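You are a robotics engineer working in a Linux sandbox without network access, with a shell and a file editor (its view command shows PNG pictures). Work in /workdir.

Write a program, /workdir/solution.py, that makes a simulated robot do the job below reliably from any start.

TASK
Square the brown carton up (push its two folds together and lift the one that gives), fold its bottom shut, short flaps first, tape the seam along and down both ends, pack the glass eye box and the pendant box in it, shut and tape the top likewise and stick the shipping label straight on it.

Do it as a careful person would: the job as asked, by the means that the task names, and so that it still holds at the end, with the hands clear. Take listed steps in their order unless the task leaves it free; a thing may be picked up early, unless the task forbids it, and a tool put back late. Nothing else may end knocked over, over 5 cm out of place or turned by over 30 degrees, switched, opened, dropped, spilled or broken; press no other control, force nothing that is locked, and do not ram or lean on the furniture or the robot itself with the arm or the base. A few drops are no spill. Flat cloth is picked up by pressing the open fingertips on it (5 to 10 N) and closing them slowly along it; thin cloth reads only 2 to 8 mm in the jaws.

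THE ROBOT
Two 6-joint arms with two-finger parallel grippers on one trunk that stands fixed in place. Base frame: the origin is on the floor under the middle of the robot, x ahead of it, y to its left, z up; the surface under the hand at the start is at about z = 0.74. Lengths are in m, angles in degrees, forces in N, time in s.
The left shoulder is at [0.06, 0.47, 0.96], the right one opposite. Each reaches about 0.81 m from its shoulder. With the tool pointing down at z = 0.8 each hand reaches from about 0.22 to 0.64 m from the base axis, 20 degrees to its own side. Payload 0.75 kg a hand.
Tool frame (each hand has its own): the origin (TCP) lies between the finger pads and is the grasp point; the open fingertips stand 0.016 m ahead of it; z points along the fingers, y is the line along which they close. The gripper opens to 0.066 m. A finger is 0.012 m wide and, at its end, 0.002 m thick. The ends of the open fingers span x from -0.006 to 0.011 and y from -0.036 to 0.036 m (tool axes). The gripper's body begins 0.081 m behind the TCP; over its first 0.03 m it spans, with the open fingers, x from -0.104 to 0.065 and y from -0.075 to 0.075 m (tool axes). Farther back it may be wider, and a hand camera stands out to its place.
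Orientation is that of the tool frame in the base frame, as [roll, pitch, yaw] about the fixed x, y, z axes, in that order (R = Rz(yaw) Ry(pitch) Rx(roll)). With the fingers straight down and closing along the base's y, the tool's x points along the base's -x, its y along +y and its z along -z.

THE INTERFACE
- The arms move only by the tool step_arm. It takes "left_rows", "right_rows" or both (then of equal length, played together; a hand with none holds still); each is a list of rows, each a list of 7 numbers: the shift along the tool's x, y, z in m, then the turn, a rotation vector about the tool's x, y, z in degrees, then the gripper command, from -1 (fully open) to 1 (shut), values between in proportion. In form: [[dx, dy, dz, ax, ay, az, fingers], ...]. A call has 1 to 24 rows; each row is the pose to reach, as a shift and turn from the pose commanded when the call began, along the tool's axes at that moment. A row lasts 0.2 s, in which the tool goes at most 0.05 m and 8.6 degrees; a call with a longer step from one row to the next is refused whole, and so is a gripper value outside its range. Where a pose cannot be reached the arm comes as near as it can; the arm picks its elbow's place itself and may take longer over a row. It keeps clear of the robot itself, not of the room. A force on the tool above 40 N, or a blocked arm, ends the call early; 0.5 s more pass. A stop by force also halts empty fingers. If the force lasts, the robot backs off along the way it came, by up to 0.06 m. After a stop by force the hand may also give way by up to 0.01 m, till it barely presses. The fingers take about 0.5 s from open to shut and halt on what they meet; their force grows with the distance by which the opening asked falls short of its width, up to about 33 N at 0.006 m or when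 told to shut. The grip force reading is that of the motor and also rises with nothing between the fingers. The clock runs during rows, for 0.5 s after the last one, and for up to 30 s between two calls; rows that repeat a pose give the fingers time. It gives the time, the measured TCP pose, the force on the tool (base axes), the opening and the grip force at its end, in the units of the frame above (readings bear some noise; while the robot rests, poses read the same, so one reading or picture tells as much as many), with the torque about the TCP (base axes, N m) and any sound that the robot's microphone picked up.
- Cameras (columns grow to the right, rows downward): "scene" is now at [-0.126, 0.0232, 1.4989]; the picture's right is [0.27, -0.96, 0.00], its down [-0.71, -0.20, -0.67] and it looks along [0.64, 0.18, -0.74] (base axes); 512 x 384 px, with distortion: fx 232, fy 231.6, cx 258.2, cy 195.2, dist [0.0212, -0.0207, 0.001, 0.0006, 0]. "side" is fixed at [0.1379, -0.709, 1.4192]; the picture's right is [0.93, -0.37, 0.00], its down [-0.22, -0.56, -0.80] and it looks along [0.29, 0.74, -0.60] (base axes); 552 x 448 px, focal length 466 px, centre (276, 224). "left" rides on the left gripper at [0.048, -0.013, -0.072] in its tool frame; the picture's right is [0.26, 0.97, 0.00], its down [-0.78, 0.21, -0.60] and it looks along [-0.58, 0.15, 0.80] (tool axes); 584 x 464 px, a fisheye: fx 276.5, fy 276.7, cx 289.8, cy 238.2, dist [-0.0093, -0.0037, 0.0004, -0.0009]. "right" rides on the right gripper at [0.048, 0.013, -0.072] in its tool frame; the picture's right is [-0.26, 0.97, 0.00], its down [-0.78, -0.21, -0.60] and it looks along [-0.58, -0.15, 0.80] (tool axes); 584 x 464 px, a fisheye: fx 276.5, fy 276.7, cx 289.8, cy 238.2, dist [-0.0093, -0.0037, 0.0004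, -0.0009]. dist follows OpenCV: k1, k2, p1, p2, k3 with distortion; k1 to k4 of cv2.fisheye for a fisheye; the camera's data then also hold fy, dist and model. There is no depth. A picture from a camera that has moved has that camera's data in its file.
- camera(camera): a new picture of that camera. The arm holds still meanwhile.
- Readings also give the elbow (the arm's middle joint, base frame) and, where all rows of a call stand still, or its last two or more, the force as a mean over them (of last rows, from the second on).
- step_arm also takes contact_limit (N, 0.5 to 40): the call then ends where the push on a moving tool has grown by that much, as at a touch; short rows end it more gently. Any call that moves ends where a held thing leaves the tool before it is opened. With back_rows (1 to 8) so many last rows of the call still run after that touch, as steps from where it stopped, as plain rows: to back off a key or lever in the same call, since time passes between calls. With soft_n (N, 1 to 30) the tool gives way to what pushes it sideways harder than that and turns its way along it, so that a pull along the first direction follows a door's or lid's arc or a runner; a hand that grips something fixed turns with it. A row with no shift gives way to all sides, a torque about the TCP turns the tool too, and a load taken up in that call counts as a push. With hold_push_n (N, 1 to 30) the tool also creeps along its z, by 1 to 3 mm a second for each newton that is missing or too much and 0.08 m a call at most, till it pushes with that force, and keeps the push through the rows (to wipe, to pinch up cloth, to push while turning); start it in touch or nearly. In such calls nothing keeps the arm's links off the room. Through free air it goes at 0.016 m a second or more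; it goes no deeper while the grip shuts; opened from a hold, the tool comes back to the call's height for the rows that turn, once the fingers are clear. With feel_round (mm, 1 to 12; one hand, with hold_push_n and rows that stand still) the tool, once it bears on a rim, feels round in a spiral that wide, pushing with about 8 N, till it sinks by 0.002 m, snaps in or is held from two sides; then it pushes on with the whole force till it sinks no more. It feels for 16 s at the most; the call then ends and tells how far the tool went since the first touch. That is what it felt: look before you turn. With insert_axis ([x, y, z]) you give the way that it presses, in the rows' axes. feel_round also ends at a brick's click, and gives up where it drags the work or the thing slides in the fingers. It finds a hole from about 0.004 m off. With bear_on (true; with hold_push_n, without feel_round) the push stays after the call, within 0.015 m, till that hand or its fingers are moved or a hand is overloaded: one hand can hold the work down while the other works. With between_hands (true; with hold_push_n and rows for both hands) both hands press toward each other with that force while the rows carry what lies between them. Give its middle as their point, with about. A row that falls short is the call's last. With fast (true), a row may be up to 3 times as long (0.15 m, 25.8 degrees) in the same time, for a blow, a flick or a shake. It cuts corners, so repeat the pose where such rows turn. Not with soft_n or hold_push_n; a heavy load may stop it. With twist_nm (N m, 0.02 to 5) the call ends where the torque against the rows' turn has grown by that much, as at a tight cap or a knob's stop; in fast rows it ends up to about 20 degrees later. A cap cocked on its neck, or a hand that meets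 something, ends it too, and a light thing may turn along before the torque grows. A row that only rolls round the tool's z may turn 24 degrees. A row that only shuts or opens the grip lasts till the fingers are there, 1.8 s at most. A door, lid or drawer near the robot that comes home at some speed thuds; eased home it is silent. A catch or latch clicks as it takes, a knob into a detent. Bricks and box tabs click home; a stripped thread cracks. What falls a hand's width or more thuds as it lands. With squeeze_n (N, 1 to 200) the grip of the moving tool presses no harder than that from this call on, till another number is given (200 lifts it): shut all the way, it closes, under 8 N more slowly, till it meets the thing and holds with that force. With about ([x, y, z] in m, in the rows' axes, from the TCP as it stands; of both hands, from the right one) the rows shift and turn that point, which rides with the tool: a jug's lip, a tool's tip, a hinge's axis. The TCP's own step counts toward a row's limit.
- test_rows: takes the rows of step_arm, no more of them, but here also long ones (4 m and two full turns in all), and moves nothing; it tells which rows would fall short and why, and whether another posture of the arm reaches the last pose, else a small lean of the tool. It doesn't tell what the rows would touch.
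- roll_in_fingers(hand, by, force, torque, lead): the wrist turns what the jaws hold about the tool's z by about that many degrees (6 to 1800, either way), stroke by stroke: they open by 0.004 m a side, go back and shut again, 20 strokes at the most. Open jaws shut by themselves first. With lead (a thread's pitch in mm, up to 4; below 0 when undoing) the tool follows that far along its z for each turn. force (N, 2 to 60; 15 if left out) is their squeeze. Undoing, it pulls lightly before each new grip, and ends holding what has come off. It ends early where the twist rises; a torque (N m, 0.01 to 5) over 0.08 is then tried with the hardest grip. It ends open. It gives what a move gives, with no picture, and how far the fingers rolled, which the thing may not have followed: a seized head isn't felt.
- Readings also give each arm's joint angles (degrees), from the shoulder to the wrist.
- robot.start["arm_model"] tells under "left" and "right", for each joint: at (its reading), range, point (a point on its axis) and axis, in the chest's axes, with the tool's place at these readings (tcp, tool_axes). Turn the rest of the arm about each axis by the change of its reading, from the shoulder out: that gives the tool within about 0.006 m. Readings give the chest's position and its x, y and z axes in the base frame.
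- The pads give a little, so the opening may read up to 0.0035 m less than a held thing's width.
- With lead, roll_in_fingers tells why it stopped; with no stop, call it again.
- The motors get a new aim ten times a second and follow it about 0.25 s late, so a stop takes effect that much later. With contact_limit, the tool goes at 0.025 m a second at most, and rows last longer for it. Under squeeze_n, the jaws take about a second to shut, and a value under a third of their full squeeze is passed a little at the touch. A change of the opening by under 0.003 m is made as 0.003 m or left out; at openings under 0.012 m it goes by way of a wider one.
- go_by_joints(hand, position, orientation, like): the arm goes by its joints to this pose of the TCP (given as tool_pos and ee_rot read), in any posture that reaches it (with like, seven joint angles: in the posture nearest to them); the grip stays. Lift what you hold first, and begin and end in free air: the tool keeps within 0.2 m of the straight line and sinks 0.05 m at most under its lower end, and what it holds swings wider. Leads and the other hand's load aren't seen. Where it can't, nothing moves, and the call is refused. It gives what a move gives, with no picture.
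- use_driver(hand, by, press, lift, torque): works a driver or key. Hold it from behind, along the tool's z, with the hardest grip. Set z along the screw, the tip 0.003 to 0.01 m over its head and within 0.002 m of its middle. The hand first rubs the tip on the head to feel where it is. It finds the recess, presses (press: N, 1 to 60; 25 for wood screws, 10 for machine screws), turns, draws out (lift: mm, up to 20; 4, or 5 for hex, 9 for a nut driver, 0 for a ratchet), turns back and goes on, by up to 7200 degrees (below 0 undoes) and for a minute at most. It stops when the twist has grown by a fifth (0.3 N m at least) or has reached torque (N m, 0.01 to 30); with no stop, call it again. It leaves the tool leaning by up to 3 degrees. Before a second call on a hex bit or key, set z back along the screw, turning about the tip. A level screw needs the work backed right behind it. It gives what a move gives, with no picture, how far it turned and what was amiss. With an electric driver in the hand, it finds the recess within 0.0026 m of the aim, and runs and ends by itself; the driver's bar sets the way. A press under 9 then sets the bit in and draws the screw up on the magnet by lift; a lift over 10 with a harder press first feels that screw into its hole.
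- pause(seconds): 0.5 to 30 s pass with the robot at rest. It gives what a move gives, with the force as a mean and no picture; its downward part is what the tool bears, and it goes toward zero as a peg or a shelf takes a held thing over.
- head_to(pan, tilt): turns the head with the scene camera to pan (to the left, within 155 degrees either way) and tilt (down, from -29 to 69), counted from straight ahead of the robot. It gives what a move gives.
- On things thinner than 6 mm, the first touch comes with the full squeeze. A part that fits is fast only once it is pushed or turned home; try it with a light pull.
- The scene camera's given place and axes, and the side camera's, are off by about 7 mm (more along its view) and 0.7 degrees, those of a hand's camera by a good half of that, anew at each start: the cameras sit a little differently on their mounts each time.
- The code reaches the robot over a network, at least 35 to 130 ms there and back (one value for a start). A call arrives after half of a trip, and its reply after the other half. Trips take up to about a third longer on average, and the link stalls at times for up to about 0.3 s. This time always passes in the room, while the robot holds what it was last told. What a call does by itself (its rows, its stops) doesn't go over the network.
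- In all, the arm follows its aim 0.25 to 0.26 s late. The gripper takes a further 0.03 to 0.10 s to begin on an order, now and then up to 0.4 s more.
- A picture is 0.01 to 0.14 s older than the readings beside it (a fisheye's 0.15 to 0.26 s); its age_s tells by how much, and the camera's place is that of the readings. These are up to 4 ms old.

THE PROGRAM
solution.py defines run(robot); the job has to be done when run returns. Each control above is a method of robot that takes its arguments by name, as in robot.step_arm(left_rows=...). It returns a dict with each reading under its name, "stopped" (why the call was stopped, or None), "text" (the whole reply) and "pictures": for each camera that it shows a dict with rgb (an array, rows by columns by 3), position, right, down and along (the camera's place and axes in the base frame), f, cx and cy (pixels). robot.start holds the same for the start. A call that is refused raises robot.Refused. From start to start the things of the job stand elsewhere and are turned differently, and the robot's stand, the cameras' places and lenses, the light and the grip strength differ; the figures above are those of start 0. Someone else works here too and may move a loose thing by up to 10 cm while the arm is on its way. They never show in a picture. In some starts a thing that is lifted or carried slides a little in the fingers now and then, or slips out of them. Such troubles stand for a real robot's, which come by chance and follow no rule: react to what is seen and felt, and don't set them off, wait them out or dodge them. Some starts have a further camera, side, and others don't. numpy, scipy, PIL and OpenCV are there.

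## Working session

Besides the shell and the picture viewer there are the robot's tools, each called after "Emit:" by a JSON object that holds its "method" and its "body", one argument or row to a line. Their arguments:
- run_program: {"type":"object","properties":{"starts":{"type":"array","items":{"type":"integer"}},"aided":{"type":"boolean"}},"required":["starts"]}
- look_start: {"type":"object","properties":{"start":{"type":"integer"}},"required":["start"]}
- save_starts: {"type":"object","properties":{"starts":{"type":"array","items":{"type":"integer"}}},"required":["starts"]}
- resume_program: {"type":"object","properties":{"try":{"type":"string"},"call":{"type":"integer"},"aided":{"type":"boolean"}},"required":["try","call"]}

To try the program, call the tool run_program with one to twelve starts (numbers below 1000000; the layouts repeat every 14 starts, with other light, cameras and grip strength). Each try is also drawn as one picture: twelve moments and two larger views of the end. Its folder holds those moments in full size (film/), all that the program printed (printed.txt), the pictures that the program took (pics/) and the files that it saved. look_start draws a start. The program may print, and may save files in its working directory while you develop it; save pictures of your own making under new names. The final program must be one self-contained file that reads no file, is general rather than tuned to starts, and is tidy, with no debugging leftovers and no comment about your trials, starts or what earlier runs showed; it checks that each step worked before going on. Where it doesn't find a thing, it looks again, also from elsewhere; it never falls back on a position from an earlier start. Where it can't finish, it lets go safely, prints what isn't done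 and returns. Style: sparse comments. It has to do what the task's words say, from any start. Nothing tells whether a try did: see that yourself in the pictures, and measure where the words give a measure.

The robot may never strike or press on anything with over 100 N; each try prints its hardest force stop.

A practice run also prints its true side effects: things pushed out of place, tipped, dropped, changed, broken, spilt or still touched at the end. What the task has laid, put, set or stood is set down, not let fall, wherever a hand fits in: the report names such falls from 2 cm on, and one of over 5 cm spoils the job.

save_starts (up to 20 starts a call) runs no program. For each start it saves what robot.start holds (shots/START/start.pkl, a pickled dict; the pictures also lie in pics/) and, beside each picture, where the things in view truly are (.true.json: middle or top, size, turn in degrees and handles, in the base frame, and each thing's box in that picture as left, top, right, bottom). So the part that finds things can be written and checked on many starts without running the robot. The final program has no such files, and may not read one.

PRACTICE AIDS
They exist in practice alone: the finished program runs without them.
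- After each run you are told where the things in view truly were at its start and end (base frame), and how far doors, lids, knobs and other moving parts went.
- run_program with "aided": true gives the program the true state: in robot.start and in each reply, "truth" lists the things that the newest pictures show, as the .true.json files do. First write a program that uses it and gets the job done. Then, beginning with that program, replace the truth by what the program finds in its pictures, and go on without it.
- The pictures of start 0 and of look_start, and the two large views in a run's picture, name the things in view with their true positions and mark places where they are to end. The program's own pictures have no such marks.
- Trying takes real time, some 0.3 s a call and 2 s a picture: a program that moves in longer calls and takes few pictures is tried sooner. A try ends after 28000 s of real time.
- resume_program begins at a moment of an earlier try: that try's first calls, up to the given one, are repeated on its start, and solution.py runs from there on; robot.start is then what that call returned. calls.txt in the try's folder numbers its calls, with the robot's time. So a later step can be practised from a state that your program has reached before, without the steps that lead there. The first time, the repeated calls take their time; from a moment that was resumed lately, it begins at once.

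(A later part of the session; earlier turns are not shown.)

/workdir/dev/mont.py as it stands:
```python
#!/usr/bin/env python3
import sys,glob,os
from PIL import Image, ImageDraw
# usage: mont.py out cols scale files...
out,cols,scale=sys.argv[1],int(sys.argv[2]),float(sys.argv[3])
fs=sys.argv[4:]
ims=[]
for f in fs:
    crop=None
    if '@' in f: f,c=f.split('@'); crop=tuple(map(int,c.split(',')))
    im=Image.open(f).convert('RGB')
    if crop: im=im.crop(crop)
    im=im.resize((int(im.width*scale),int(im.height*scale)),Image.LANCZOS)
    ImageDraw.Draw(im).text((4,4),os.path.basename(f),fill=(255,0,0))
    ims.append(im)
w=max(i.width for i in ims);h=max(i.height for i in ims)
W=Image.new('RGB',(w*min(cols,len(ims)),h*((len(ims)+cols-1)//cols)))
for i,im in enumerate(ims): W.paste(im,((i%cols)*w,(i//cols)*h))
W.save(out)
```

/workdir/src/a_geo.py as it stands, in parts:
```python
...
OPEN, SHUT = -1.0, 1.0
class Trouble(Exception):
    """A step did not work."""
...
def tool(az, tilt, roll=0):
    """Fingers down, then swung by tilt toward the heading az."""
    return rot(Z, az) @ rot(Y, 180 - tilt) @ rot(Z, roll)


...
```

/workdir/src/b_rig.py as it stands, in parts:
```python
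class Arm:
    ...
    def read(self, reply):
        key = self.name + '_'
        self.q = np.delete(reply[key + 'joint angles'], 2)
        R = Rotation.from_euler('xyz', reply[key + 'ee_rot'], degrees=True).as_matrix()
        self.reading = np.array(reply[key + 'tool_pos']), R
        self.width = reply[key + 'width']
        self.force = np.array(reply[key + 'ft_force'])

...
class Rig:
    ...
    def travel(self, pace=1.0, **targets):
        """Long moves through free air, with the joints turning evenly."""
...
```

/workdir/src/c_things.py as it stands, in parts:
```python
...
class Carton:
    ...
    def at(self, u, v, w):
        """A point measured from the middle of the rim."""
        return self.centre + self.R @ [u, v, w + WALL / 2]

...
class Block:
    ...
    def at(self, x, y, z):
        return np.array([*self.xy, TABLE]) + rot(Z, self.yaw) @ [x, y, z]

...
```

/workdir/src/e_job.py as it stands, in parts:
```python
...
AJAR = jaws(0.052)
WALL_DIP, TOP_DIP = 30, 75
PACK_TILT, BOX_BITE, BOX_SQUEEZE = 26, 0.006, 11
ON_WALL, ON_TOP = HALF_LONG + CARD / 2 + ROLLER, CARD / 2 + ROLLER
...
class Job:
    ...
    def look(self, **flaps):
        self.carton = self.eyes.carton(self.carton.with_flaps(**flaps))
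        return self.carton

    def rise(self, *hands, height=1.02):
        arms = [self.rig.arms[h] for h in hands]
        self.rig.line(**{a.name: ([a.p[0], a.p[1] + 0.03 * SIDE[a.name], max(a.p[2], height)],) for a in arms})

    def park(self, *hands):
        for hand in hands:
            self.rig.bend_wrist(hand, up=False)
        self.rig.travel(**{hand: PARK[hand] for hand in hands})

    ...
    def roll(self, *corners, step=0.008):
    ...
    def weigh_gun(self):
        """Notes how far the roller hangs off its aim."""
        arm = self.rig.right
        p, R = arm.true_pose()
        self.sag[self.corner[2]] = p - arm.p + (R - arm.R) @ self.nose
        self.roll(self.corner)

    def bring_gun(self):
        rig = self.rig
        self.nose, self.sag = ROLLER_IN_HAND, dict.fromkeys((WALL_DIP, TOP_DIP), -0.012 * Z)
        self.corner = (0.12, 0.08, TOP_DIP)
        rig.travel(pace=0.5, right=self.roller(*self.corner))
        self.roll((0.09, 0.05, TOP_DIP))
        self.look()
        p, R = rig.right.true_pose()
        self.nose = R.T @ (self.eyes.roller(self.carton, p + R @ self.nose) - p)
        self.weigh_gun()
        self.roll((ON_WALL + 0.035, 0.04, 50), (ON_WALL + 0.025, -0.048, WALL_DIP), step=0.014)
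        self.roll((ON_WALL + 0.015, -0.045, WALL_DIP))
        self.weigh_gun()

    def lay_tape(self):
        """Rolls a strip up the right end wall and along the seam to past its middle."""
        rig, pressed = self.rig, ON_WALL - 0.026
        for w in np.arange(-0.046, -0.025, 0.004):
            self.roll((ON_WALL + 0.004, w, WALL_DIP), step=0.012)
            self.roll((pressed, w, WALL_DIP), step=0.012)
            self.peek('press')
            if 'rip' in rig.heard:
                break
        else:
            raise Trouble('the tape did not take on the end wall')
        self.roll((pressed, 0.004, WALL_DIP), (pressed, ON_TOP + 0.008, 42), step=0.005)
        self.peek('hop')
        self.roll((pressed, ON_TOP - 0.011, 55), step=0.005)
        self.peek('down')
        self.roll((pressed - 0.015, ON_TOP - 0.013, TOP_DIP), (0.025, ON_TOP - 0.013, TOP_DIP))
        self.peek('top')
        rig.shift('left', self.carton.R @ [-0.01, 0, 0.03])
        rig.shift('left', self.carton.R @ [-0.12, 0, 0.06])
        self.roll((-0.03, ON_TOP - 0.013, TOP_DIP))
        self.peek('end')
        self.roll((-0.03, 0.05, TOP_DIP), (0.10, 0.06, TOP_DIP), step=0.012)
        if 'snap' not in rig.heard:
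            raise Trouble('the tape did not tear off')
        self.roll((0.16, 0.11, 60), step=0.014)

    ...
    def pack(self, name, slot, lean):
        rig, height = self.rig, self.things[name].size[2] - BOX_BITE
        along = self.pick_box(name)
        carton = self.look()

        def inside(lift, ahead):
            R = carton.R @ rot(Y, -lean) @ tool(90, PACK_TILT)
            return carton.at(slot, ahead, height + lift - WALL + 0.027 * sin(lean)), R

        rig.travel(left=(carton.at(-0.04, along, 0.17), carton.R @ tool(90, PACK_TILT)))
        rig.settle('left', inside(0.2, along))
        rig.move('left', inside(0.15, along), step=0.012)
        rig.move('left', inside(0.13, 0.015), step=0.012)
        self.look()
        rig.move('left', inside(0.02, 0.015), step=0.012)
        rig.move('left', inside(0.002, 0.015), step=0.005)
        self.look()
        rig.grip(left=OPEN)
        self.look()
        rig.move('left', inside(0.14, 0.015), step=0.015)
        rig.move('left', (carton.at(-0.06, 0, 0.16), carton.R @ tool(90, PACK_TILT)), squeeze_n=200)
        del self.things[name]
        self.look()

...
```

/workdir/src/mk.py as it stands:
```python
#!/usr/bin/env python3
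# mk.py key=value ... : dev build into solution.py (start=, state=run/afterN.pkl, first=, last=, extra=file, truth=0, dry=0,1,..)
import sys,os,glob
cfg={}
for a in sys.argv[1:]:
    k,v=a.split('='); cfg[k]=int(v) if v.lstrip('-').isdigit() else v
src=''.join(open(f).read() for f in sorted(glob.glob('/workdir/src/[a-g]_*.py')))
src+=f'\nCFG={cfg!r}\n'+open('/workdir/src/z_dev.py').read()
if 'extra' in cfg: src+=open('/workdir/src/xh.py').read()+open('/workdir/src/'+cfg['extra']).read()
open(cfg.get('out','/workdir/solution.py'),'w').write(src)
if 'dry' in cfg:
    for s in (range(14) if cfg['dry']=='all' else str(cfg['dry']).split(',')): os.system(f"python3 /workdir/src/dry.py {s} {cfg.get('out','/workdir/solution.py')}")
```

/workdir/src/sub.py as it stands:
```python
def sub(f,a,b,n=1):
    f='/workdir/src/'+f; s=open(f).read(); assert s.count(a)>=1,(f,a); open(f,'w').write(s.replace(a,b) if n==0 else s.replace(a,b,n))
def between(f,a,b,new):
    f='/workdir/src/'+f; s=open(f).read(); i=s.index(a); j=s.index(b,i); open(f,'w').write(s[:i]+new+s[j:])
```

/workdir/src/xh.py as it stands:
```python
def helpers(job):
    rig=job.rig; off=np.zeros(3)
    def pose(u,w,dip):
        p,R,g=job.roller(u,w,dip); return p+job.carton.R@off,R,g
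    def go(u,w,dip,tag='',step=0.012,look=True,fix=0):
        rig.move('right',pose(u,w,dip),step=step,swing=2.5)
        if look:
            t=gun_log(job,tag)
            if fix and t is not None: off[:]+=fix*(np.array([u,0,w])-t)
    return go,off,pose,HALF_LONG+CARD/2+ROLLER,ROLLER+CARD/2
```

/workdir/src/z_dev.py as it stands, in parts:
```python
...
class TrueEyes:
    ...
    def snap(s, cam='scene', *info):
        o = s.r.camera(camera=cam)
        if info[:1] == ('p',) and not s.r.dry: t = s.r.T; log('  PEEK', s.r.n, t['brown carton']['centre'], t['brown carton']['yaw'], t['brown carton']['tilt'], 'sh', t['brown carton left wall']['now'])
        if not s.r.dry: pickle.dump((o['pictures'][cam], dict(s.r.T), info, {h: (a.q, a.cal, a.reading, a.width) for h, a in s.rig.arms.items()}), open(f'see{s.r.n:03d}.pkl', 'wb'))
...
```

```bash
cd /workdir; W=150 ./lg; ls runs/084_start0/pics | head -40
```

```text
/workdir/runs/084_start0/
STEP 19 <lambda>
  NOTE (0, -7, 26, 0.008) 0.0119
323 556s l(304,152,1004) e-1,0,2 r0 F-2,2,0 w65.9  
324 558s l(304,152,854) e-1,0,0 r0 F0,0,2 w65.9  
326 559s l(304,152,819) e-2,-1,0 r0 F0,0,2 w65.9  
327 561s l(302,149,784) e-1,1,-2 r0 F0,0,2 w65.9  
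328 562s l(302,148,786) e1,-3,-1 r0 F-1,0,-1 w65.9  
329 562s l(301,151,785) e-1,-3,-1 r0 F2,-2,-2 w65.9  
330 565s l(301,151,785) e0,-2,0 r0 F1,-1,0 w55.9  
331 567s l(301,151,815) e-1,-2,-1 r0 F0,-1,-6 w55.9  
332 570s l(301,151,1005) e2,1,-4 r0 F0,-2,-4 w55.9  
  SEE 333 (370,-60,785) az-90.8 sh88.8 L-21 R-20 F1 K-1 foot [276. -61. 786.] tilt 90
   BOX p [-266.   28.   18.] y5 t0 g [-215.  -75.  239.] y41 t5
334 572s l(379,-20,1002) e-2,0,-3 r1 F-3,6,-4 w55.9  
335 574s l(378,-100,997) e0,-1,-3 r0 F-2,4,-3 w55.9  
336 575s l(378,-99,1000) e-1,-3,-3 r0 F0,2,-4 w55.9  
337 576s l(379,-97,1001) e-1,-1,-11 r1 F6,-11,-1 w55.9  
338 576s l(379,-99,1007) e0,-1,-11 r1 F-2,4,-4 w55.9  
339 578s l(378,-100,947) e0,2,-8 r1 F-1,3,-4 w55.9  
340 579s l(385,-100,927) e1,3,-5 r1 F1,0,0 w55.9  
  SEE 341 (370,-60,785) az-90.8 sh88.8 L-21 R-20 F1 K-1 foot [276. -61. 786.] tilt 90
   BOX p [-266.   28.   18.] y5 t0 g [ 41.  11. 159.] y-87 t10
342 582s l(385,-100,817) e1,2,-3 r1 F-1,0,0 w55.9  
343 584s l(385,-100,799) e1,2,-3 r1 F-2,4,4 w55.6  
  SEE 344 (370,-60,785) az-90.5 sh88.8 L-21 R-20 F1 K-1 foot [276. -61. 786.] tilt 90
   BOX p [-266.   30.   18.] y5 t0 g [41. 10. 35.] y-89 t10
345 586s l(385,-100,799) e1,2,-2 r1 F1,-3,0 w65.6  
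  SEE 346 (370,-60,785) az-90.5 sh88.8 L-21 R-20 F1 K-1 foot [276. -61. 786.] tilt 90
   BOX p [-266.   30.   18.] y5 t0 g [44. 10. 32.] y-89 t4
347 589s l(385,-100,937) e1,1,-3 r0 F-1,4,-2 w65.6  
348 590s l(371,0,992) e0,-3,-1 r0 F3,-6,0 w65.6  
  SEE 349 (370,-60,785) az-90.5 sh88.8 L-21 R-20 F1 K-1 foot [276. -61. 786.] tilt 90
   BOX p [-266.   30.   18.] y5 t0 g [43. 10. 31.] y-89 t0
SAVED after19 call 349
STEP 20 <lambda>
  NOTE (180, 14, 26, -0.008) 0.0023728703789028336
350 595s l(395,214,993) e-1,1,-2 r0 F4,-2,0 w65.6  
351 596s l(395,214,843) e0,0,1 r0 F1,0,0 w65.6  
353 598s l(395,214,808) e0,1,-1 r0 F0,-1,2 w65.6  
354 599s l(402,214,774) e2,-2,1 r0 F-2,1,1 w65.6  
355 600s l(401,215,773) e1,1,-1 r0 F0,-1,-1 w65.6  
356 601s l(401,214,775) e0,3,-2 r0 F-1,0,-2 w65.6  
357 602s l(402,212,776) e3,1,0 r0 F0,0,-3 w65.6  
358 605s l(402,212,776) e3,-2,2 r1 F2,-1,1 w55.1  
359 606s l(402,212,806) e1,-1,-1 r0 F1,0,-3 w55.1  
360 608s l(402,212,996) e-3,-1,-3 r0 F0,0,-4 w55.1  
  SEE 361 (370,-60,785) az-90.5 sh88.8 L-21 R-20 F1 K-1 foot [276. -61. 786.] tilt 90
   BOX p [-263.   32.  234.] y3 t1 g [43. 10. 31.] y-89 t0
362 613s l(362,-20,1002) e-3,-2,-1 r0 F-2,5,-2 w54.8  
363 614s l(362,-30,980) e0,0,0 r0 F-2,6,-2 w54.8  
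364 616s l(362,-30,930) e-1,-1,-1 r0 F0,-1,1 w54.8  
365 617s l(385,-30,910) e2,1,-1 r0 F-2,6,0 w54.8  
  SEE 366 (370,-60,785) az-90.5 sh88.8 L-21 R-20 F1 K-1 foot [276. -61. 786.] tilt 90
   BOX p [-30.  25. 149.] y89 t13 g [43. 10. 31.] y-89 t0
367 620s l(385,-30,800) e2,3,-1 r1 F0,-1,0 w54.8  
368 622s l(385,-30,782) e1,3,-2 r1 F-2,3,5 w51.0  
  SEE 369 (370,-60,785) az-90.5 sh88.8 L-21 R-20 F1 K-1 foot [276. -61. 786.] tilt 90
   BOX p [-35.  25.  25.] y89 t0 g [43. 10. 31.] y-89 t0
370 623s l(385,-30,782) e1,3,-3 r1 F-1,2,1 w65.9  
  SEE 371 (370,-60,785) az-90.5 sh88.8 L-21 R-20 F1 K-1 foot [276. -61. 786.] tilt 90
   BOX p [-35.  25.  25.] y89 t0 g [47. 10. 31.] y-88 t0
372 626s l(385,-30,920) e2,1,-1 r1 F0,-2,-2 w65.9  
373 627s l(371,0,992) e1,1,-3 r0 F3,-7,0 w65.9  
  SEE 374 (370,-60,785) az-90.5 sh88.8 L-21 R-20 F1 K-1 foot [276. -61. 786.] tilt 90
   BOX p [-35.  25.  25.] y89 t0 g [47. 10. 31.] y-88 t0
SAVED after20 call 374
377_scene.json
377_scene.png
380_left.json
380_left.png
388_scene.json
388_scene.png
396_scene.json
396_scene.png
399_scene.json
399_scene.png
401_scene.json
401_scene.png
404_scene.json
404_scene.png
407_left.json
407_left.png
416_scene.json
416_scene.png
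421_scene.json
421_scene.png
424_scene.json
424_scene.png
426_scene.json
426_scene.png
429_scene.json
429_scene.png
```

```bash
cd /workdir/src; cat > /tmp/ed.py <<'EOF'
exec(open('/workdir/src/sub.py').read())
sub('e_job.py',"        carton = self.look()\n\n        def inside","        carton, ahead = self.look(), min(0.015, along + 0.017)\n\n        def inside")
for z in ('0.13','0.02','0.002','0.14'): sub('e_job.py',f"inside({z}, 0.015)",f"inside({z}, ahead)")
EOF
python3 /tmp/ed.py; python3 mk.py start=0 state=084_start0/after20.pkl dry=0 cc=1
```

```text
[0] calls 574 t 574 
  21:fold_short_flaps: R body-carton=-2@388, R j7=6@387, L body-carton=-2@394, hands=14@397 
  22:fold_long_flaps: L body-carton=5@411, R body-carton=-2@413, hands=12@413 
  23:to_tape_spot: L body-carton=1@440 
  24:take_gun: R table=-2@452 
  25:bring_gun: R table=-17@466 
  26:lay_tape: R table=-5@468 
  27:put_gun_back: R table=-2@488 
  29:take_gun: R table=-2@535 
  30:bring_gun: R table=-17@549 
  31:lay_tape: R table=-5@551 
  32:put_gun_back: R table=-2@571
```

```bash
cd /workdir/src; cat > /tmp/ed.py <<'EOF'
exec(open('/workdir/src/sub.py').read())
sub('e_job.py',"WALL_DIP, TOP_DIP = 30, 75","WALL_DIP, TOP_DIP = 37, 75")
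sub('e_job.py',"(ON_WALL + 0.025, -0.048, WALL_DIP), step=0.014)","(ON_WALL + 0.025, -0.03, WALL_DIP), step=0.014)")
sub('e_job.py',"self.roll((ON_WALL + 0.015, -0.045, WALL_DIP))","self.roll((ON_WALL + 0.015, -0.038, WALL_DIP))")
sub('e_job.py',"(pressed, ON_TOP + 0.008, 42)","(pressed, ON_TOP + 0.008, 45)")
EOF
python3 /tmp/ed.py; python3 mk.py start=0 state=084_start0/after20.pkl dry=0 last=27
```

```text
[0] calls 491 t 429 
  21:fold_short_flaps: R j7=6@387, hands=14@397 
  22:fold_long_flaps: hands=12@413 
  24:take_gun: R table=-2@452 
  25:bring_gun: R table=4@466 
  27:put_gun_back: R table=-2@488
```

Emit:
{"method": "resume_program", "body": {
  "try": "084_start0",
  "call": 374,
  "aided": true
}}

```text
start 0: the program ran to its end; ended at 821 s after 108 calls; force stops 0; side effects: none; picture: runs/085_start0/film.png
truly, at the start (base frame, m): brown carton middle [0.412, -0.028, 0.742], turned -90.0 degrees; glass eye box middle [0.297, 0.156, 0.765], turned -52.0 degrees; brown carton inside top [0.375, -0.028, 0.836], turned -90.0 degrees; pendant box middle [0.402, 0.206, 0.76], turned 94.0 degrees; shipping label middle [0.51, 0.18, 0.815], turned -90.0 degrees; brown carton left bottom flap middle [0.326, -0.015, 0.749], turned to 0.0 degrees (shut 90.0, open 0.0); brown carton front bottom flap middle [0.322, -0.028, 0.742], turned to 0.0 degrees (shut 90.0, open 0.0); brown carton left wall middle [0.412, -0.015, 0.749], turned to 2.0 degrees (shut 90.0, open 0.0); brown carton back bottom flap middle [0.322, -0.212, 0.752], turned to 0.0 degrees (shut 90.0, open 0.0); brown carton back wall middle [0.412, -0.212, 0.752], turned to 178.0 degrees (shut 90.0, open 0.0); brown carton right bottom flap middle [0.326, -0.225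, 0.745], turned to -0.0 degrees (shut 90.0, open 0.0); brown carton left top flap middle [0.498, -0.015, 0.749], turned to 0.0 degrees (shut 90.0, open 0.0); brown carton front top flap middle [0.502, -0.028, 0.742], turned to 0.0 degrees (shut 90.0, open 0.0); brown carton right wall middle [0.412, -0.225, 0.745], turned to 2.0 degrees (shut 90.0, open 0.0); brown carton back top flap middle [0.502, -0.212, 0.752], turned to 0.0 degrees (shut 90.0, open 0.0); brown carton right top flap middle [0.498, -0.225, 0.745], turned to -0.0 degrees (shut 90.0, open 0.0)
truly, at the end (base frame, m): brown carton middle [0.331, -0.145, 0.785], turned 134.0 degrees; glass eye box middle [0.437, -0.105, 0.772], turned 46.0 degrees; pendant box middle [0.39, -0.036, 0.767], turned -137.0 degrees; shipping label middle [0.51, 0.18, 0.815], turned -90.0 degrees; red tape gun middle [0.478, -0.422, 0.769], turned 9.0 degrees; brown carton right wall middle [0.322, -0.001, 0.785], turned to 88.8 degrees (shut 90.0, open 0.0); brown carton right top flap middle [0.356, -0.034, 0.824], turned to 90.0 degrees (shut 90.0, open 0.0); brown carton back top flap middle [0.43, -0.043, 0.828], turned to 90.2 degrees (shut 90.0, open 0.0); brown carton right bottom flap middle [0.356, -0.034, 0.745], turned to 89.8 degrees (shut 90.0, open 0.0); brown carton front top flap middle [0.364, -0.112, 0.828], turned to 89.8 degrees (shut 90.0, open 0.0); brown carton back wall middle [0.463, -0.01, 0.785], turned to 91.2 degrees (shut 90.0, open 0.0); brown carton front bottom flap middle [0.364, -0.112, 0.742], turned to 90.0 degrees (shut 90.0, open 0.0); brown carton left top flap middle [0.438, -0.121, 0.824], turned to 90.0 degrees (shut 90.0, open 0.0); brown carton left wall middle [0.472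, -0.154, 0.785], turned to 88.8 degrees (shut 90.0, open 0.0); brown carton left bottom flap middle [0.438, -0.121, 0.745], turned to 89.7 degrees (shut 90.0, open 0.0); label feeder middle [0.536, 0.18, 0.777], turned -90.0 degrees
truly, parts that move: brown carton left bottom flap turns from 90 (shut) to 0 (open) degrees: 0 at the start, 0 to 89.8 on the way, 89.7 at the end; brown carton front bottom flap turns from 90 (shut) to 0 (open) degrees: 0 at the start, 0 to 90 on the way, 90 at the end; brown carton left wall turns from 90 (shut) to 0 (open) degrees: 2 at the start, 2 to 88.8 on the way, 88.8 at the end; brown carton back bottom flap turns from 90 (shut) to 0 (open) degrees: 0 at the start, 0 to 90 on the way, 90 at the end; brown carton back wall turns from 90 (shut) to 0 (open) degrees: 178 at the start, 91.2 to 178 on the way, 91.2 at the end; brown carton right bottom flap turns from 90 (shut) to 0 (open) degrees: -0 at the start, -0 to 89.8 on the way, 89.8 at the end; brown carton left top flap turns from 90 (shut) to 0 (open) degrees: 0 at the start, -21.7 to 95.2 on the way, 90 at the end; brown carton front top flap turns from 90 (shut) to 0 (open) degrees: 0 at the start, 0 to 90.3 on the way, 89.8 at the end
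```

```bash
cd /workdir; W=170 ./lg 'STEP|SEE|GUN|ERROR|SAVED|#|stop'
```

```text
/workdir/runs/085_start0/
STEP 21 fold_short_flaps
  SEE 383 (390,-78,785) az-89.2 sh88.8 L-30 R19 F1 K-1 foot [296. -82. 785.] tilt 90
  SEE 389 (392,-77,785) az-88.7 sh88.8 L-29 R93 F1 K-1 foot [297. -81. 786.] tilt 90
  SEE 395 (392,-77,785) az-88.7 sh88.8 L84 R95 F1 K-1 foot [297. -81. 785.] tilt 90
  SEE 400 (396,-65,785) az-87.6 sh88.8 L91 R95 F1 K-4 foot [302. -71. 786.] tilt 90
SAVED after21 call 400
STEP 22 fold_long_flaps
  SEE 408 (396,-64,785) az-87.6 sh88.8 L90 R95 F37 K-4 foot [301. -69. 786.] tilt 90
  SEE 412 (396,-64,785) az-87.6 sh88.8 L90 R95 F90 K-4 foot [301. -69. 786.] tilt 90
  SEE 421 (396,-64,785) az-87.8 sh88.8 L90 R90 F90 K25 foot [301. -70. 785.] tilt 90
  SEE 425 (396,-64,785) az-87.8 sh88.8 L90 R90 F90 K90 foot [302. -70. 785.] tilt 90
  SEE 429 (401,-64,785) az-84.9 sh88.8 L90 R90 F90 K88 foot [308. -74. 785.] tilt 90
SAVED after22 call 432
STEP 23 to_tape_spot
  SEE 438 (396,-75,785) az-45.4 sh88.8 L90 R90 F89 K90 foot [ 330. -143.  785.] tilt 90
  SEE 441 (397,-77,785) az-45.4 sh88.8 L90 R90 F90 K90 foot [ 331. -144.  785.] tilt 90
SAVED after23 call 441
STEP 24 take_gun
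SAVED after24 call 449
STEP 25 bring_gun
  SEE 454 (397,-78,785) az-45.6 sh88.8 L90 R90 F90 K90 foot [ 331. -145.  785.] tilt 90
SAVED after25 call 459
STEP 26 lay_tape
461 780s r(604,-259,905) e8,-21,-10 r3 F9,-3,-6 w21.6 # rip, snap, rip 
  GUN 462 press true 120,-5,-46 dip41 | model 117,0,-42 | cmd 93,5,-25 | j1 -1.9 F9,5,-6 w21.6 c397,-78 az-46 F90 K90 rip, snap, rip
463 783s r(593,-248,995) e-1,1,-12 r1 F7,0,-6 w21.9 # snap, rip 
  GUN 464 hop true 101,1,19 dip49 | model 94,2,27 | cmd 93,5,41 | j1 0.3 F5,5,-6 w21.9 c397,-78 az-46 F90 K90 snap, rip
  GUN 466 down true 94,4,14 dip56 | model 89,4,18 | cmd 93,5,20 | j1 0.1 F4,4,-2 w21.6 c397,-78 az-46 F90 K90 
467 789s r(485,-139,1034) e1,-1,0 r1 F4,2,0 w21.6 # rip, rip 
  GUN 468 top true 28,6,13 dip76 | model 23,5,15 | cmd 25,5,14 | j1 -0.4 F2,4,0 w21.6 c397,-78 az-46 F90 K90 rip, rip
471 794s r(446,-100,1034) e1,0,0 r1 F4,2,0 w21.6 # rip 
  GUN 472 end true -30,9,12 dip76 | model -34,6,15 | cmd -30,5,14 | j1 -0.1 F1,5,0 w21.6 c397,-78 az-46 F90 K90 rip
473 798s r(537,-192,1094) e1,-2,-8 r1 F-5,-2,-6 w21.6 # snap 
SAVED after26 call 474
STEP 27 put_gun_back
SAVED after27 call 482
```

```bash
cd /workdir; W=170 ./lg | sed -n '/STEP 25/,/SAVED after26/p' | cut -c1-130; ls runs/085_start0/pics/*.png | tail -3; ls runs/085_start0/film
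```

```text
STEP 25 bring_gun
452 768s r(546,-225,1110) e1,-1,-7 r1 F-4,-1,-5 w21.6  
453 770s r(525,-203,1080) e0,-1,-10 r1 F7,2,-4 w21.6  
  SEE 454 (397,-78,785) az-45.6 sh88.8 L90 R90 F90 K90 foot [ 331. -145.  785.] tilt 90
   BOX p [-35.  24.  25.] y89 t0 g [48.  9. 30.] y-88 t0
456 771s r(530,-185,1084) e-2,0,-8 r1 F-4,-2,-5 w21.6  
457 776s r(636,-300,916) e0,-2,-7 r2 F-6,0,-3 w21.6  
458 777s r(629,-293,908) e-2,0,-14 r1 F8,-1,-6 w21.6  
459 777s r(633,-289,913) e-1,-1,-12 r1 F-2,0,-5 w21.6  
SAVED after25 call 459
STEP 26 lay_tape
460 778s r(625,-281,905) e-2,0,-13 r2 F8,0,-7 w21.6  
461 780s r(604,-259,905) e8,-21,-10 r3 F9,-3,-6 w21.6 # rip, snap, rip 
  GUN 462 press true 120,-5,-46 dip41 | model 117,0,-42 | cmd 93,5,-25 | j1 -1.9 F9,5,-6 w21.6 c397,-78 az-46 F90 K90 rip, snap, r
463 783s r(593,-248,995) e-1,1,-12 r1 F7,0,-6 w21.9 # snap, rip 
  GUN 464 hop true 101,1,19 dip49 | model 94,2,27 | cmd 93,5,41 | j1 0.3 F5,5,-6 w21.9 c397,-78 az-46 F90 K90 snap, rip
465 785s r(576,-231,1001) e-1,0,-5 r2 F6,0,-2 w21.6  
  GUN 466 down true 94,4,14 dip56 | model 89,4,18 | cmd 93,5,20 | j1 0.1 F4,4,-2 w21.6 c397,-78 az-46 F90 K90 
467 789s r(485,-139,1034) e1,-1,0 r1 F4,2,0 w21.6 # rip, rip 
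  GUN 468 top true 28,6,13 dip76 | model 23,5,15 | cmd 25,5,14 | j1 -0.4 F2,4,0 w21.6 c397,-78 az-46 F90 K90 rip, rip
469 790s l(336,-17,865) e2,3,-2 r1 F2,-4,-2 w65.9  
470 792s l(252,69,925) e3,-1,-2 r0 F2,-6,1 w65.9  
471 794s r(446,-100,1034) e1,0,0 r1 F4,2,0 w21.6 # rip 
  GUN 472 end true -30,9,12 dip76 | model -34,6,15 | cmd -30,5,14 | j1 -0.1 F1,5,0 w21.6 c397,-78 az-46 F90 K90 rip
473 798s r(537,-192,1094) e1,-2,-8 r1 F-5,-2,-6 w21.6 # snap 
474 800s r(612,-269,1120) e1,-4,-8 r1 F-7,0,-8 w21.6  
SAVED after26 call 474
runs/085_start0/pics/525_scene.png
runs/085_start0/pics/527_scene.png
runs/085_start0/pics/531_scene.png
00_554s.png
01_616s.png
02_644s.png
03_668s.png
04_688s.png
05_713s.png
06_724s.png
07_743s.png
08_771s.png
09_783s.png
10_789s.png
11_821s.png
```

View /workdir/runs/085_start0/film.png

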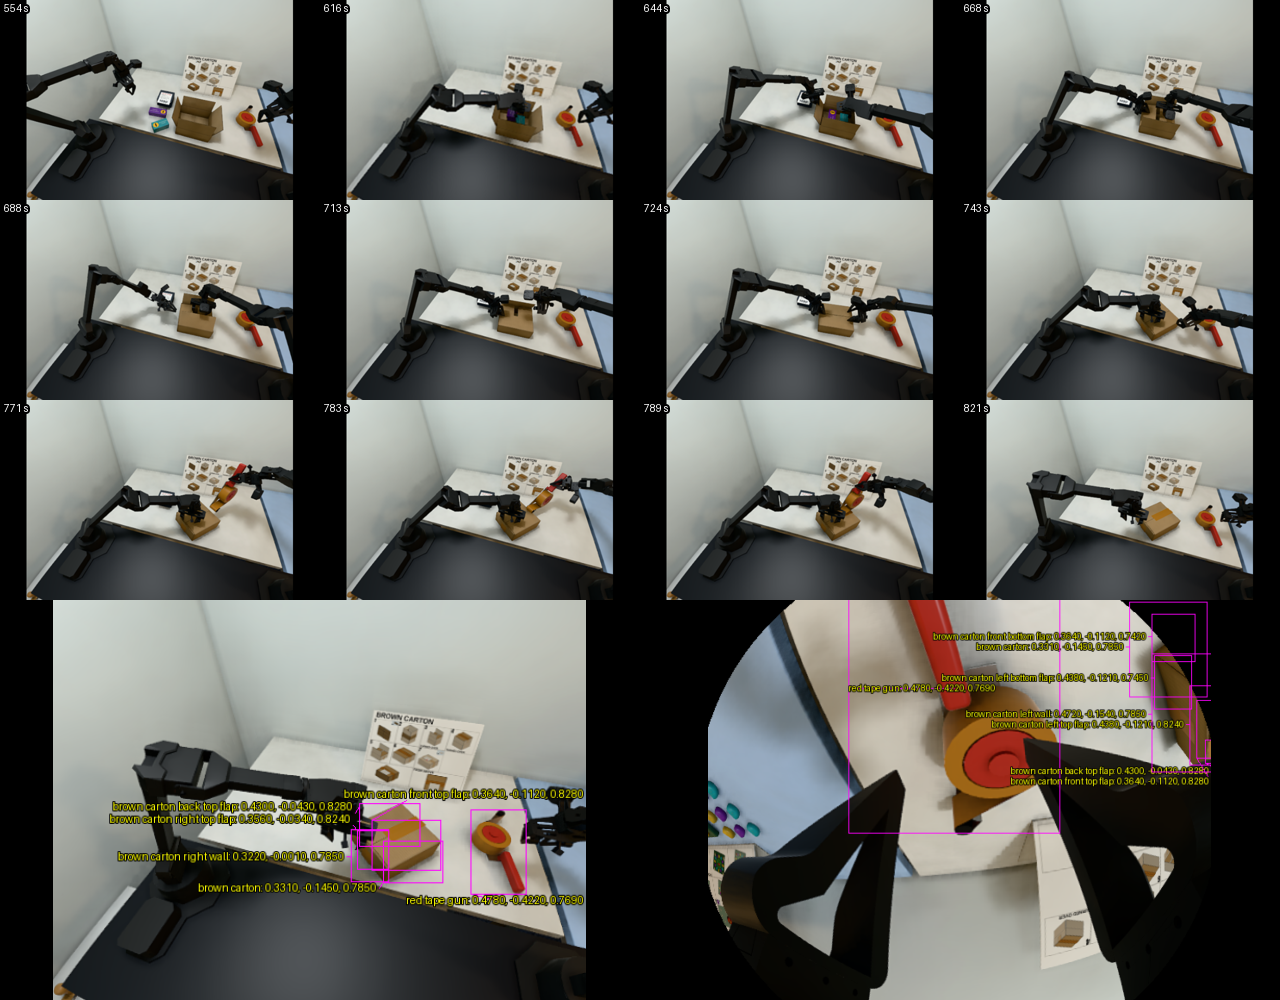

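```bash
cd /workdir/src; cat > x1.py <<'EOF'
def extra(job):
    rig=job.rig; c=job.carton; job.park('left'); job.rise('right')
    p=c.at(0.24,-0.04,0.06); R=tool(c.az+150,40); rig.travel(right=(p,R,OPEN)); job.eyes.snap('right'); job.eyes.snap('scene')
EOF
python3 mk.py start=0 state=085_start0/after27.pkl first=99 extra=x1.py dry=0
```

```text
[0] calls 487 t 298
```

Emit:
{"method": "resume_program", "body": {
  "try": "085_start0",
  "call": 482,
  "aided": true
}}

```text
start 0: the program ran to its end; ended at 829 s after 5 calls; force stops 0; side effects: none; picture: runs/086_start0/film.png
truly, at the start (base frame, m): brown carton middle [0.412, -0.028, 0.742], turned -90.0 degrees; glass eye box middle [0.297, 0.156, 0.765], turned -52.0 degrees; brown carton inside top [0.375, -0.028, 0.836], turned -90.0 degrees; pendant box middle [0.402, 0.206, 0.76], turned 94.0 degrees; shipping label middle [0.51, 0.18, 0.815], turned -90.0 degrees; brown carton left bottom flap middle [0.326, -0.015, 0.749], turned to 0.0 degrees (shut 90.0, open 0.0); brown carton front bottom flap middle [0.322, -0.028, 0.742], turned to 0.0 degrees (shut 90.0, open 0.0); brown carton left wall middle [0.412, -0.015, 0.749], turned to 2.0 degrees (shut 90.0, open 0.0); brown carton back bottom flap middle [0.322, -0.212, 0.752], turned to 0.0 degrees (shut 90.0, open 0.0); brown carton back wall middle [0.412, -0.212, 0.752], turned to 178.0 degrees (shut 90.0, open 0.0); brown carton right bottom flap middle [0.326, -0.225, 0.745], turned to -0.0 degrees (shut 90.0, open 0.0); brown carton left top flap middle [0.498, -0.015, 0.749], turned to 0.0 degrees (shut 90.0, open 0.0); brown carton front top flap middle [0.502, -0.028, 0.742], turned to 0.0 degrees (shut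 90.0, open 0.0); brown carton right wall middle [0.412, -0.225, 0.745], turned to 2.0 degrees (shut 90.0, open 0.0); brown carton back top flap middle [0.502, -0.212, 0.752], turned to 0.0 degrees (shut 90.0, open 0.0); brown carton right top flap middle [0.498, -0.225, 0.745], turned to -0.0 degrees (shut 90.0, open 0.0)
truly, at the end (base frame, m): brown carton middle [0.331, -0.145, 0.785], turned 134.0 degrees; glass eye box middle [0.437, -0.105, 0.772], turned 46.0 degrees; brown carton inside top [0.398, -0.079, 0.748], turned 134.0 degrees; pendant box middle [0.39, -0.036, 0.767], turned -137.0 degrees; shipping label middle [0.51, 0.18, 0.815], turned -90.0 degrees; brown carton left wall middle [0.472, -0.154, 0.785], turned to 88.8 degrees (shut 90.0, open 0.0); red tape gun middle [0.478, -0.422, 0.769], turned 9.0 degrees; brown carton left top flap middle [0.438, -0.121, 0.824], turned to 90.0 degrees (shut 90.0, open 0.0); brown carton left bottom flap middle [0.438, -0.121, 0.745], turned to 89.7 degrees (shut 90.0, open 0.0); brown carton front top flap middle [0.364, -0.112, 0.828], turned to 89.8 degrees (shut 90.0, open 0.0); brown carton back top flap middle [0.43, -0.043, 0.828], turned to 90.2 degrees (shut 90.0, open 0.0); brown carton front bottom flap middle [0.364, -0.112, 0.742], turned to 90.0 degrees (shut 90.0, open 0.0); brown carton back wall middle [0.463, -0.01, 0.785], turned to 91.2 degrees (shut 90.0, open 0.0); brown carton back bottom flap middle [0.43, -0.043, 0.742], turned to 90.0 degrees (shut 90.0, open 0.0); brown carton right top flap middle [0.356, -0.034, 0.824], turned to 90.0 degrees (shut 90.0, open 0.0); leaflet middle [0.809, -0.12, 0.873], turned -90.0 degrees
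truly, parts that move: brown carton left bottom flap turns from 90 (shut) to 0 (open) degrees: 0 at the start, 0 to 89.8 on the way, 89.7 at the end; brown carton front bottom flap turns from 90 (shut) to 0 (open) degrees: 0 at the start, 0 to 90 on the way, 90 at the end; brown carton left wall turns from 90 (shut) to 0 (open) degrees: 2 at the start, 2 to 88.8 on the way, 88.8 at the end; brown carton back bottom flap turns from 90 (shut) to 0 (open) degrees: 0 at the start, 0 to 90 on the way, 90 at the end; brown carton back wall turns from 90 (shut) to 0 (open) degrees: 178 at the start, 91.2 to 178 on the way, 91.2 at the end; brown carton right bottom flap turns from 90 (shut) to 0 (open) degrees: -0 at the start, -0 to 89.8 on the way, 89.8 at the end; brown carton left top flap turns from 90 (shut) to 0 (open) degrees: 0 at the start, -21.7 to 95.2 on the way, 90 at the end; brown carton front top flap turns from 90 (shut) to 0 (open) degrees: 0 at the start, 0 to 90.3 on the way, 89.8 at the end
```

```bash
cd /workdir; ./lg ERROR; d=$(ls -dt runs/*/ | head -1); ls $d/pics; python3 dev/mont.py tmp/m.png 2 1 $d/pics/*right.png $d/pics/*scene.png
```

```text
/workdir/runs/086_start0/
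552_right.json
552_right.png
553_scene.json
553_scene.png
```

View /workdir/tmp/m.png

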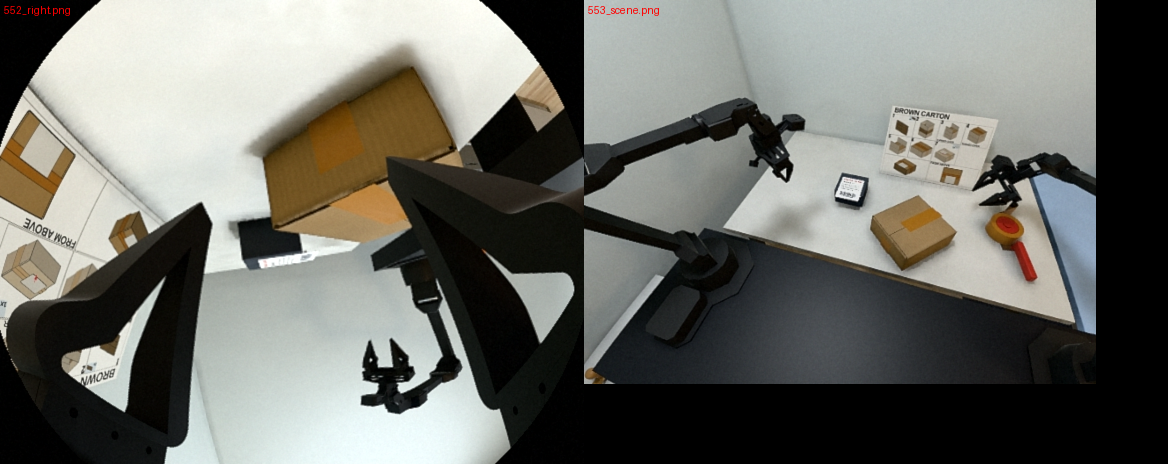

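```bash
cd /workdir; d=$(ls -dt runs/*/ | head -1); python3 dev/mont.py tmp/m.png 2 3 $d/pics/*right.png@250,50,470,250 $d/pics/*scene.png@270,175,400,285
```

```text
Traceback (most recent call last):
  File "/workdir/dev/mont.py", line 11, in <module>
    im=Image.open(f).convert('RGB')
       ~~~~~~~~~~^^^
FileNotFoundError: [Errno 2] No such file or directory: 'runs/086_start0//pics/*right.png'
```

View /workdir/tmp/m.png

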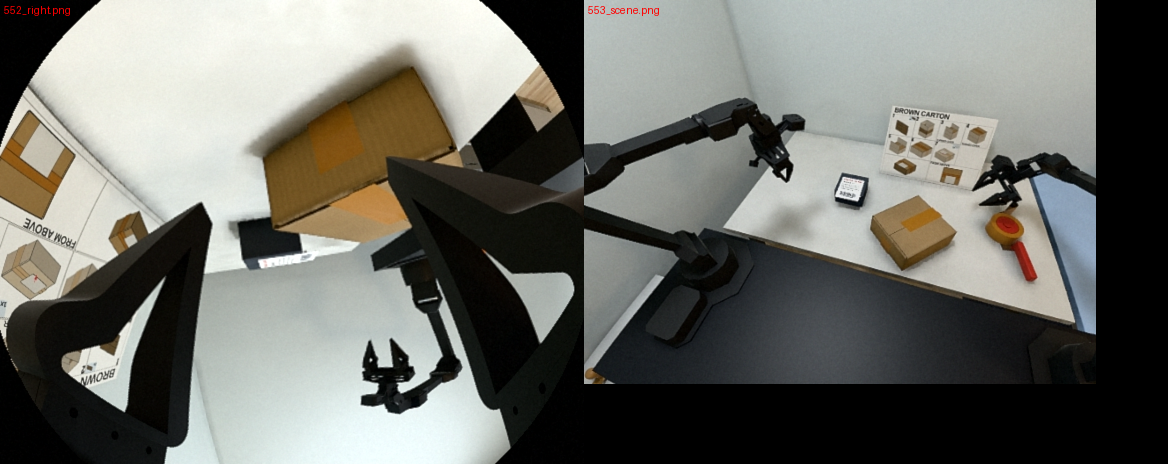

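```bash
cd /workdir; d=runs/086_start0; python3 dev/mont.py tmp/m.png 2 3 $d/pics/552_right.png@250,50,470,250 $d/pics/553_scene.png@270,175,400,285; W=150 RUN=runs/082_start0 ./lg 'GUN|#' ; W=150 RUN=runs/081_start0 ./lg 'GUN|#'
```

```text
runs/082_start0
  GUN 239 press true 120,-3,-53 dip34 | model 117,0,-50 | cmd 92,5,-29 | j1 -2.0 F11,5,-4 w21.6 c387,-74 az-44 F90 K90 
  GUN 242 press true 120,-4,-52 dip35 | model 117,-1,-47 | cmd 93,5,-25 | j1 -1.9 F12,5,-5 w21.6 c386,-74 az-44 F90 K90 
  GUN 245 press true 119,-3,-47 dip35 | model 116,0,-42 | cmd 93,5,-21 | j1 -1.9 F11,4,-5 w21.6 c386,-74 az-44 F90 K90 
  GUN 248 press true 120,-4,-44 dip35 | model 116,0,-39 | cmd 93,6,-17 | j1 -1.8 F11,4,-5 w21.6 c386,-74 az-44 F90 K90 
250 416s r(604,-262,985) e7,-19,-10 r3 F11,-3,-6 w21.6 # rip 
  GUN 251 press true 119,-2,-39 dip35 | model 116,1,-34 | cmd 93,6,-13 | j1 -1.8 F10,5,-6 w21.6 c386,-74 az-44 F90 K90 rip
252 419s r(589,-248,1073) e0,-1,-11 r1 F7,0,-4 w21.6 # rip, rip 
  GUN 253 hop true 102,0,18 dip45 | model 97,1,22 | cmd 94,6,36 | j1 0.0 F5,5,-4 w21.6 c386,-73 az-44 F90 K90 rip, rip
  GUN 255 down true 93,0,15 dip54 | model 93,4,14 | cmd 95,5,15 | j1 -0.1 F3,6,0 w21.6 c386,-74 az-44 F90 K90 
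256 425s r(475,-137,1123) e1,-1,0 r1 F5,1,3 w21.6 # rip, rip 
  GUN 257 top true 23,2,14 dip74 | model 24,6,13 | cmd 27,5,11 | j1 -0.4 F3,4,3 w21.6 c386,-74 az-44 F90 K90 rip, rip
260 429s r(436,-99,1123) e0,-2,0 r1 F3,3,2 w21.6 # rip 
  GUN 261 end true -33,1,14 dip74 | model -31,4,13 | cmd -28,5,11 | j1 -0.3 F0,4,2 w21.6 c386,-74 az-44 F90 K90 rip
262 433s r(529,-190,1184) e2,-2,-8 r1 F-7,-2,-7 w21.6 # snap 
runs/081_start0
  GUN 150 press true 120,-5,-53 dip34 | model 116,-1,-48 | cmd 93,3,-28 | j1 -1.9 F11,5,-5 w21.6 c392,-74 az-45 F89 K90 
  GUN 153 press true 119,-4,-48 dip34 | model 116,-1,-43 | cmd 93,3,-24 | j1 -1.8 F11,5,-5 w21.6 c392,-74 az-45 F89 K90 
  GUN 156 press true 120,-5,-48 dip35 | model 116,-2,-41 | cmd 94,3,-20 | j1 -1.7 F9,5,-6 w21.6 c392,-72 az-45 F89 K90 
  GUN 159 press true 119,-6,-43 dip35 | model 115,-3,-37 | cmd 94,3,-16 | j1 -1.7 F11,5,-6 w21.6 c392,-72 az-45 F89 K90 
  GUN 162 press true 119,-7,-39 dip35 | model 115,-2,-33 | cmd 94,3,-12 | j1 -1.7 F10,4,-6 w21.6 c392,-72 az-45 F90 K90 rip
  GUN 164 hop true 104,0,18 dip45 | model 98,1,25 | cmd 95,3,37 | j1 0.2 F4,5,-5 w21.6 c392,-72 az-45 F90 K90 rip, rip
  GUN 166 down true 100,-3,14 dip55 | model 97,1,15 | cmd 95,3,16 | j1 -0.4 F5,5,1 w21.6 c392,-72 az-45 F90 K90 
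  GUN 168 top true 24,-6,14 dip74 | model 25,3,12 | cmd 27,2,11 | j1 -0.1 F1,4,3 w21.6 c392,-72 az-45 F90 K90 rip, rip
  GUN 172 end true -30,-5,13 dip74 | model -30,1,12 | cmd -27,1,11 | j1 -0.3 F1,5,1 w21.6 c393,-71 az-45 F90 K90 rip
```

View /workdir/tmp/m.png

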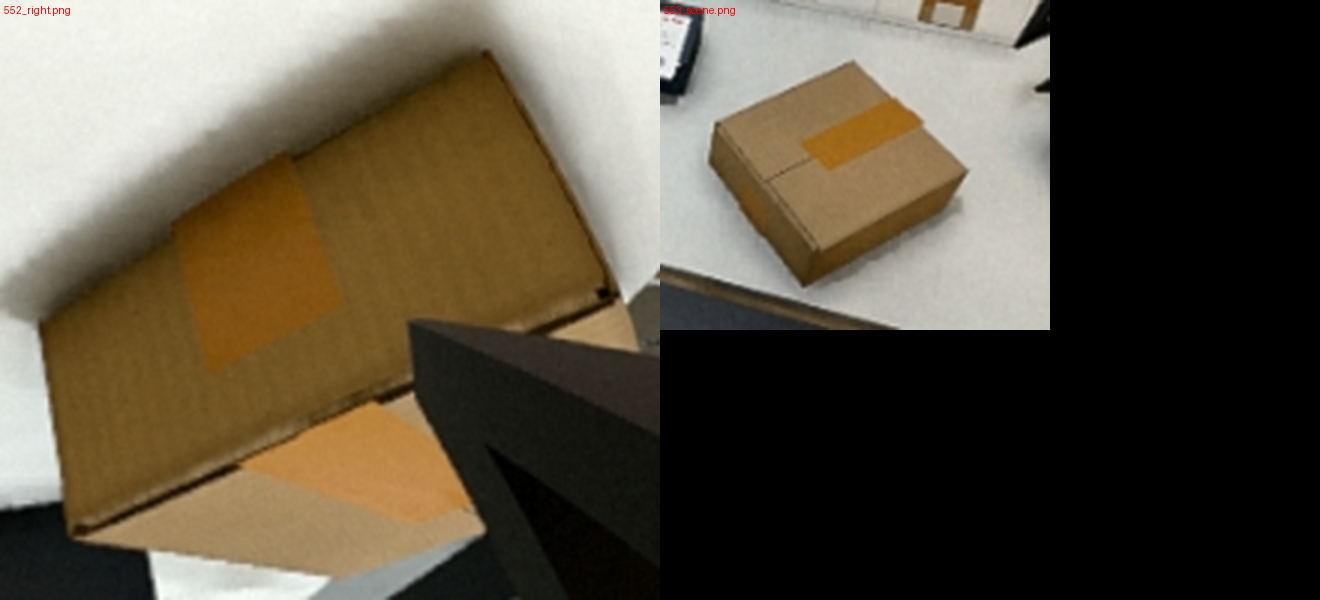

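```bash
cd /workdir/src; cat > /tmp/ed.py <<'EOF'
exec(open('/workdir/src/sub.py').read())
between('e_job.py',"    def lay_tape","        self.peek('hop')",'''    def lay_tape(self, start=-0.031):
        """Rolls a strip up the right end wall and along the seam to past its middle."""
        rig, pressed = self.rig, ON_WALL - 0.026
        for w in np.arange(start, start + 0.014, 0.004):
            self.roll((ON_WALL + 0.012, w - 0.008, WALL_DIP), (ON_WALL + 0.005, w, WALL_DIP), step=0.012)
            self.weigh_gun()
            self.roll((pressed, w, WALL_DIP), step=0.012)
            self.peek('press')
            if 'rip' in rig.heard:
                break
        else:
            raise Trouble('the tape did not take on the end wall')
        self.roll((pressed, 0.004, WALL_DIP), (pressed, ON_TOP + 0.008, 45), step=0.005)
''')
sub('e_job.py',"""        self.roll((ON_WALL + 0.015, -0.038, WALL_DIP))
        self.weigh_gun()
""","")
sub('e_job.py',"(ON_WALL + 0.025, -0.03, WALL_DIP), step=0.014)","(ON_WALL + 0.025, -0.03, WALL_DIP), step=0.014)")
EOF
python3 /tmp/ed.py; python3 mk.py start=0 state=085_start0/after25.pkl last=32 extra=x1.py dry=0
```

```text
ERROR 29:take_gun Trouble('the tape gun is out of reach') take_gun:870 gun_grasp:862
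[0] calls 522 t 384 
  27:put_gun_back: R table=-2@482
```

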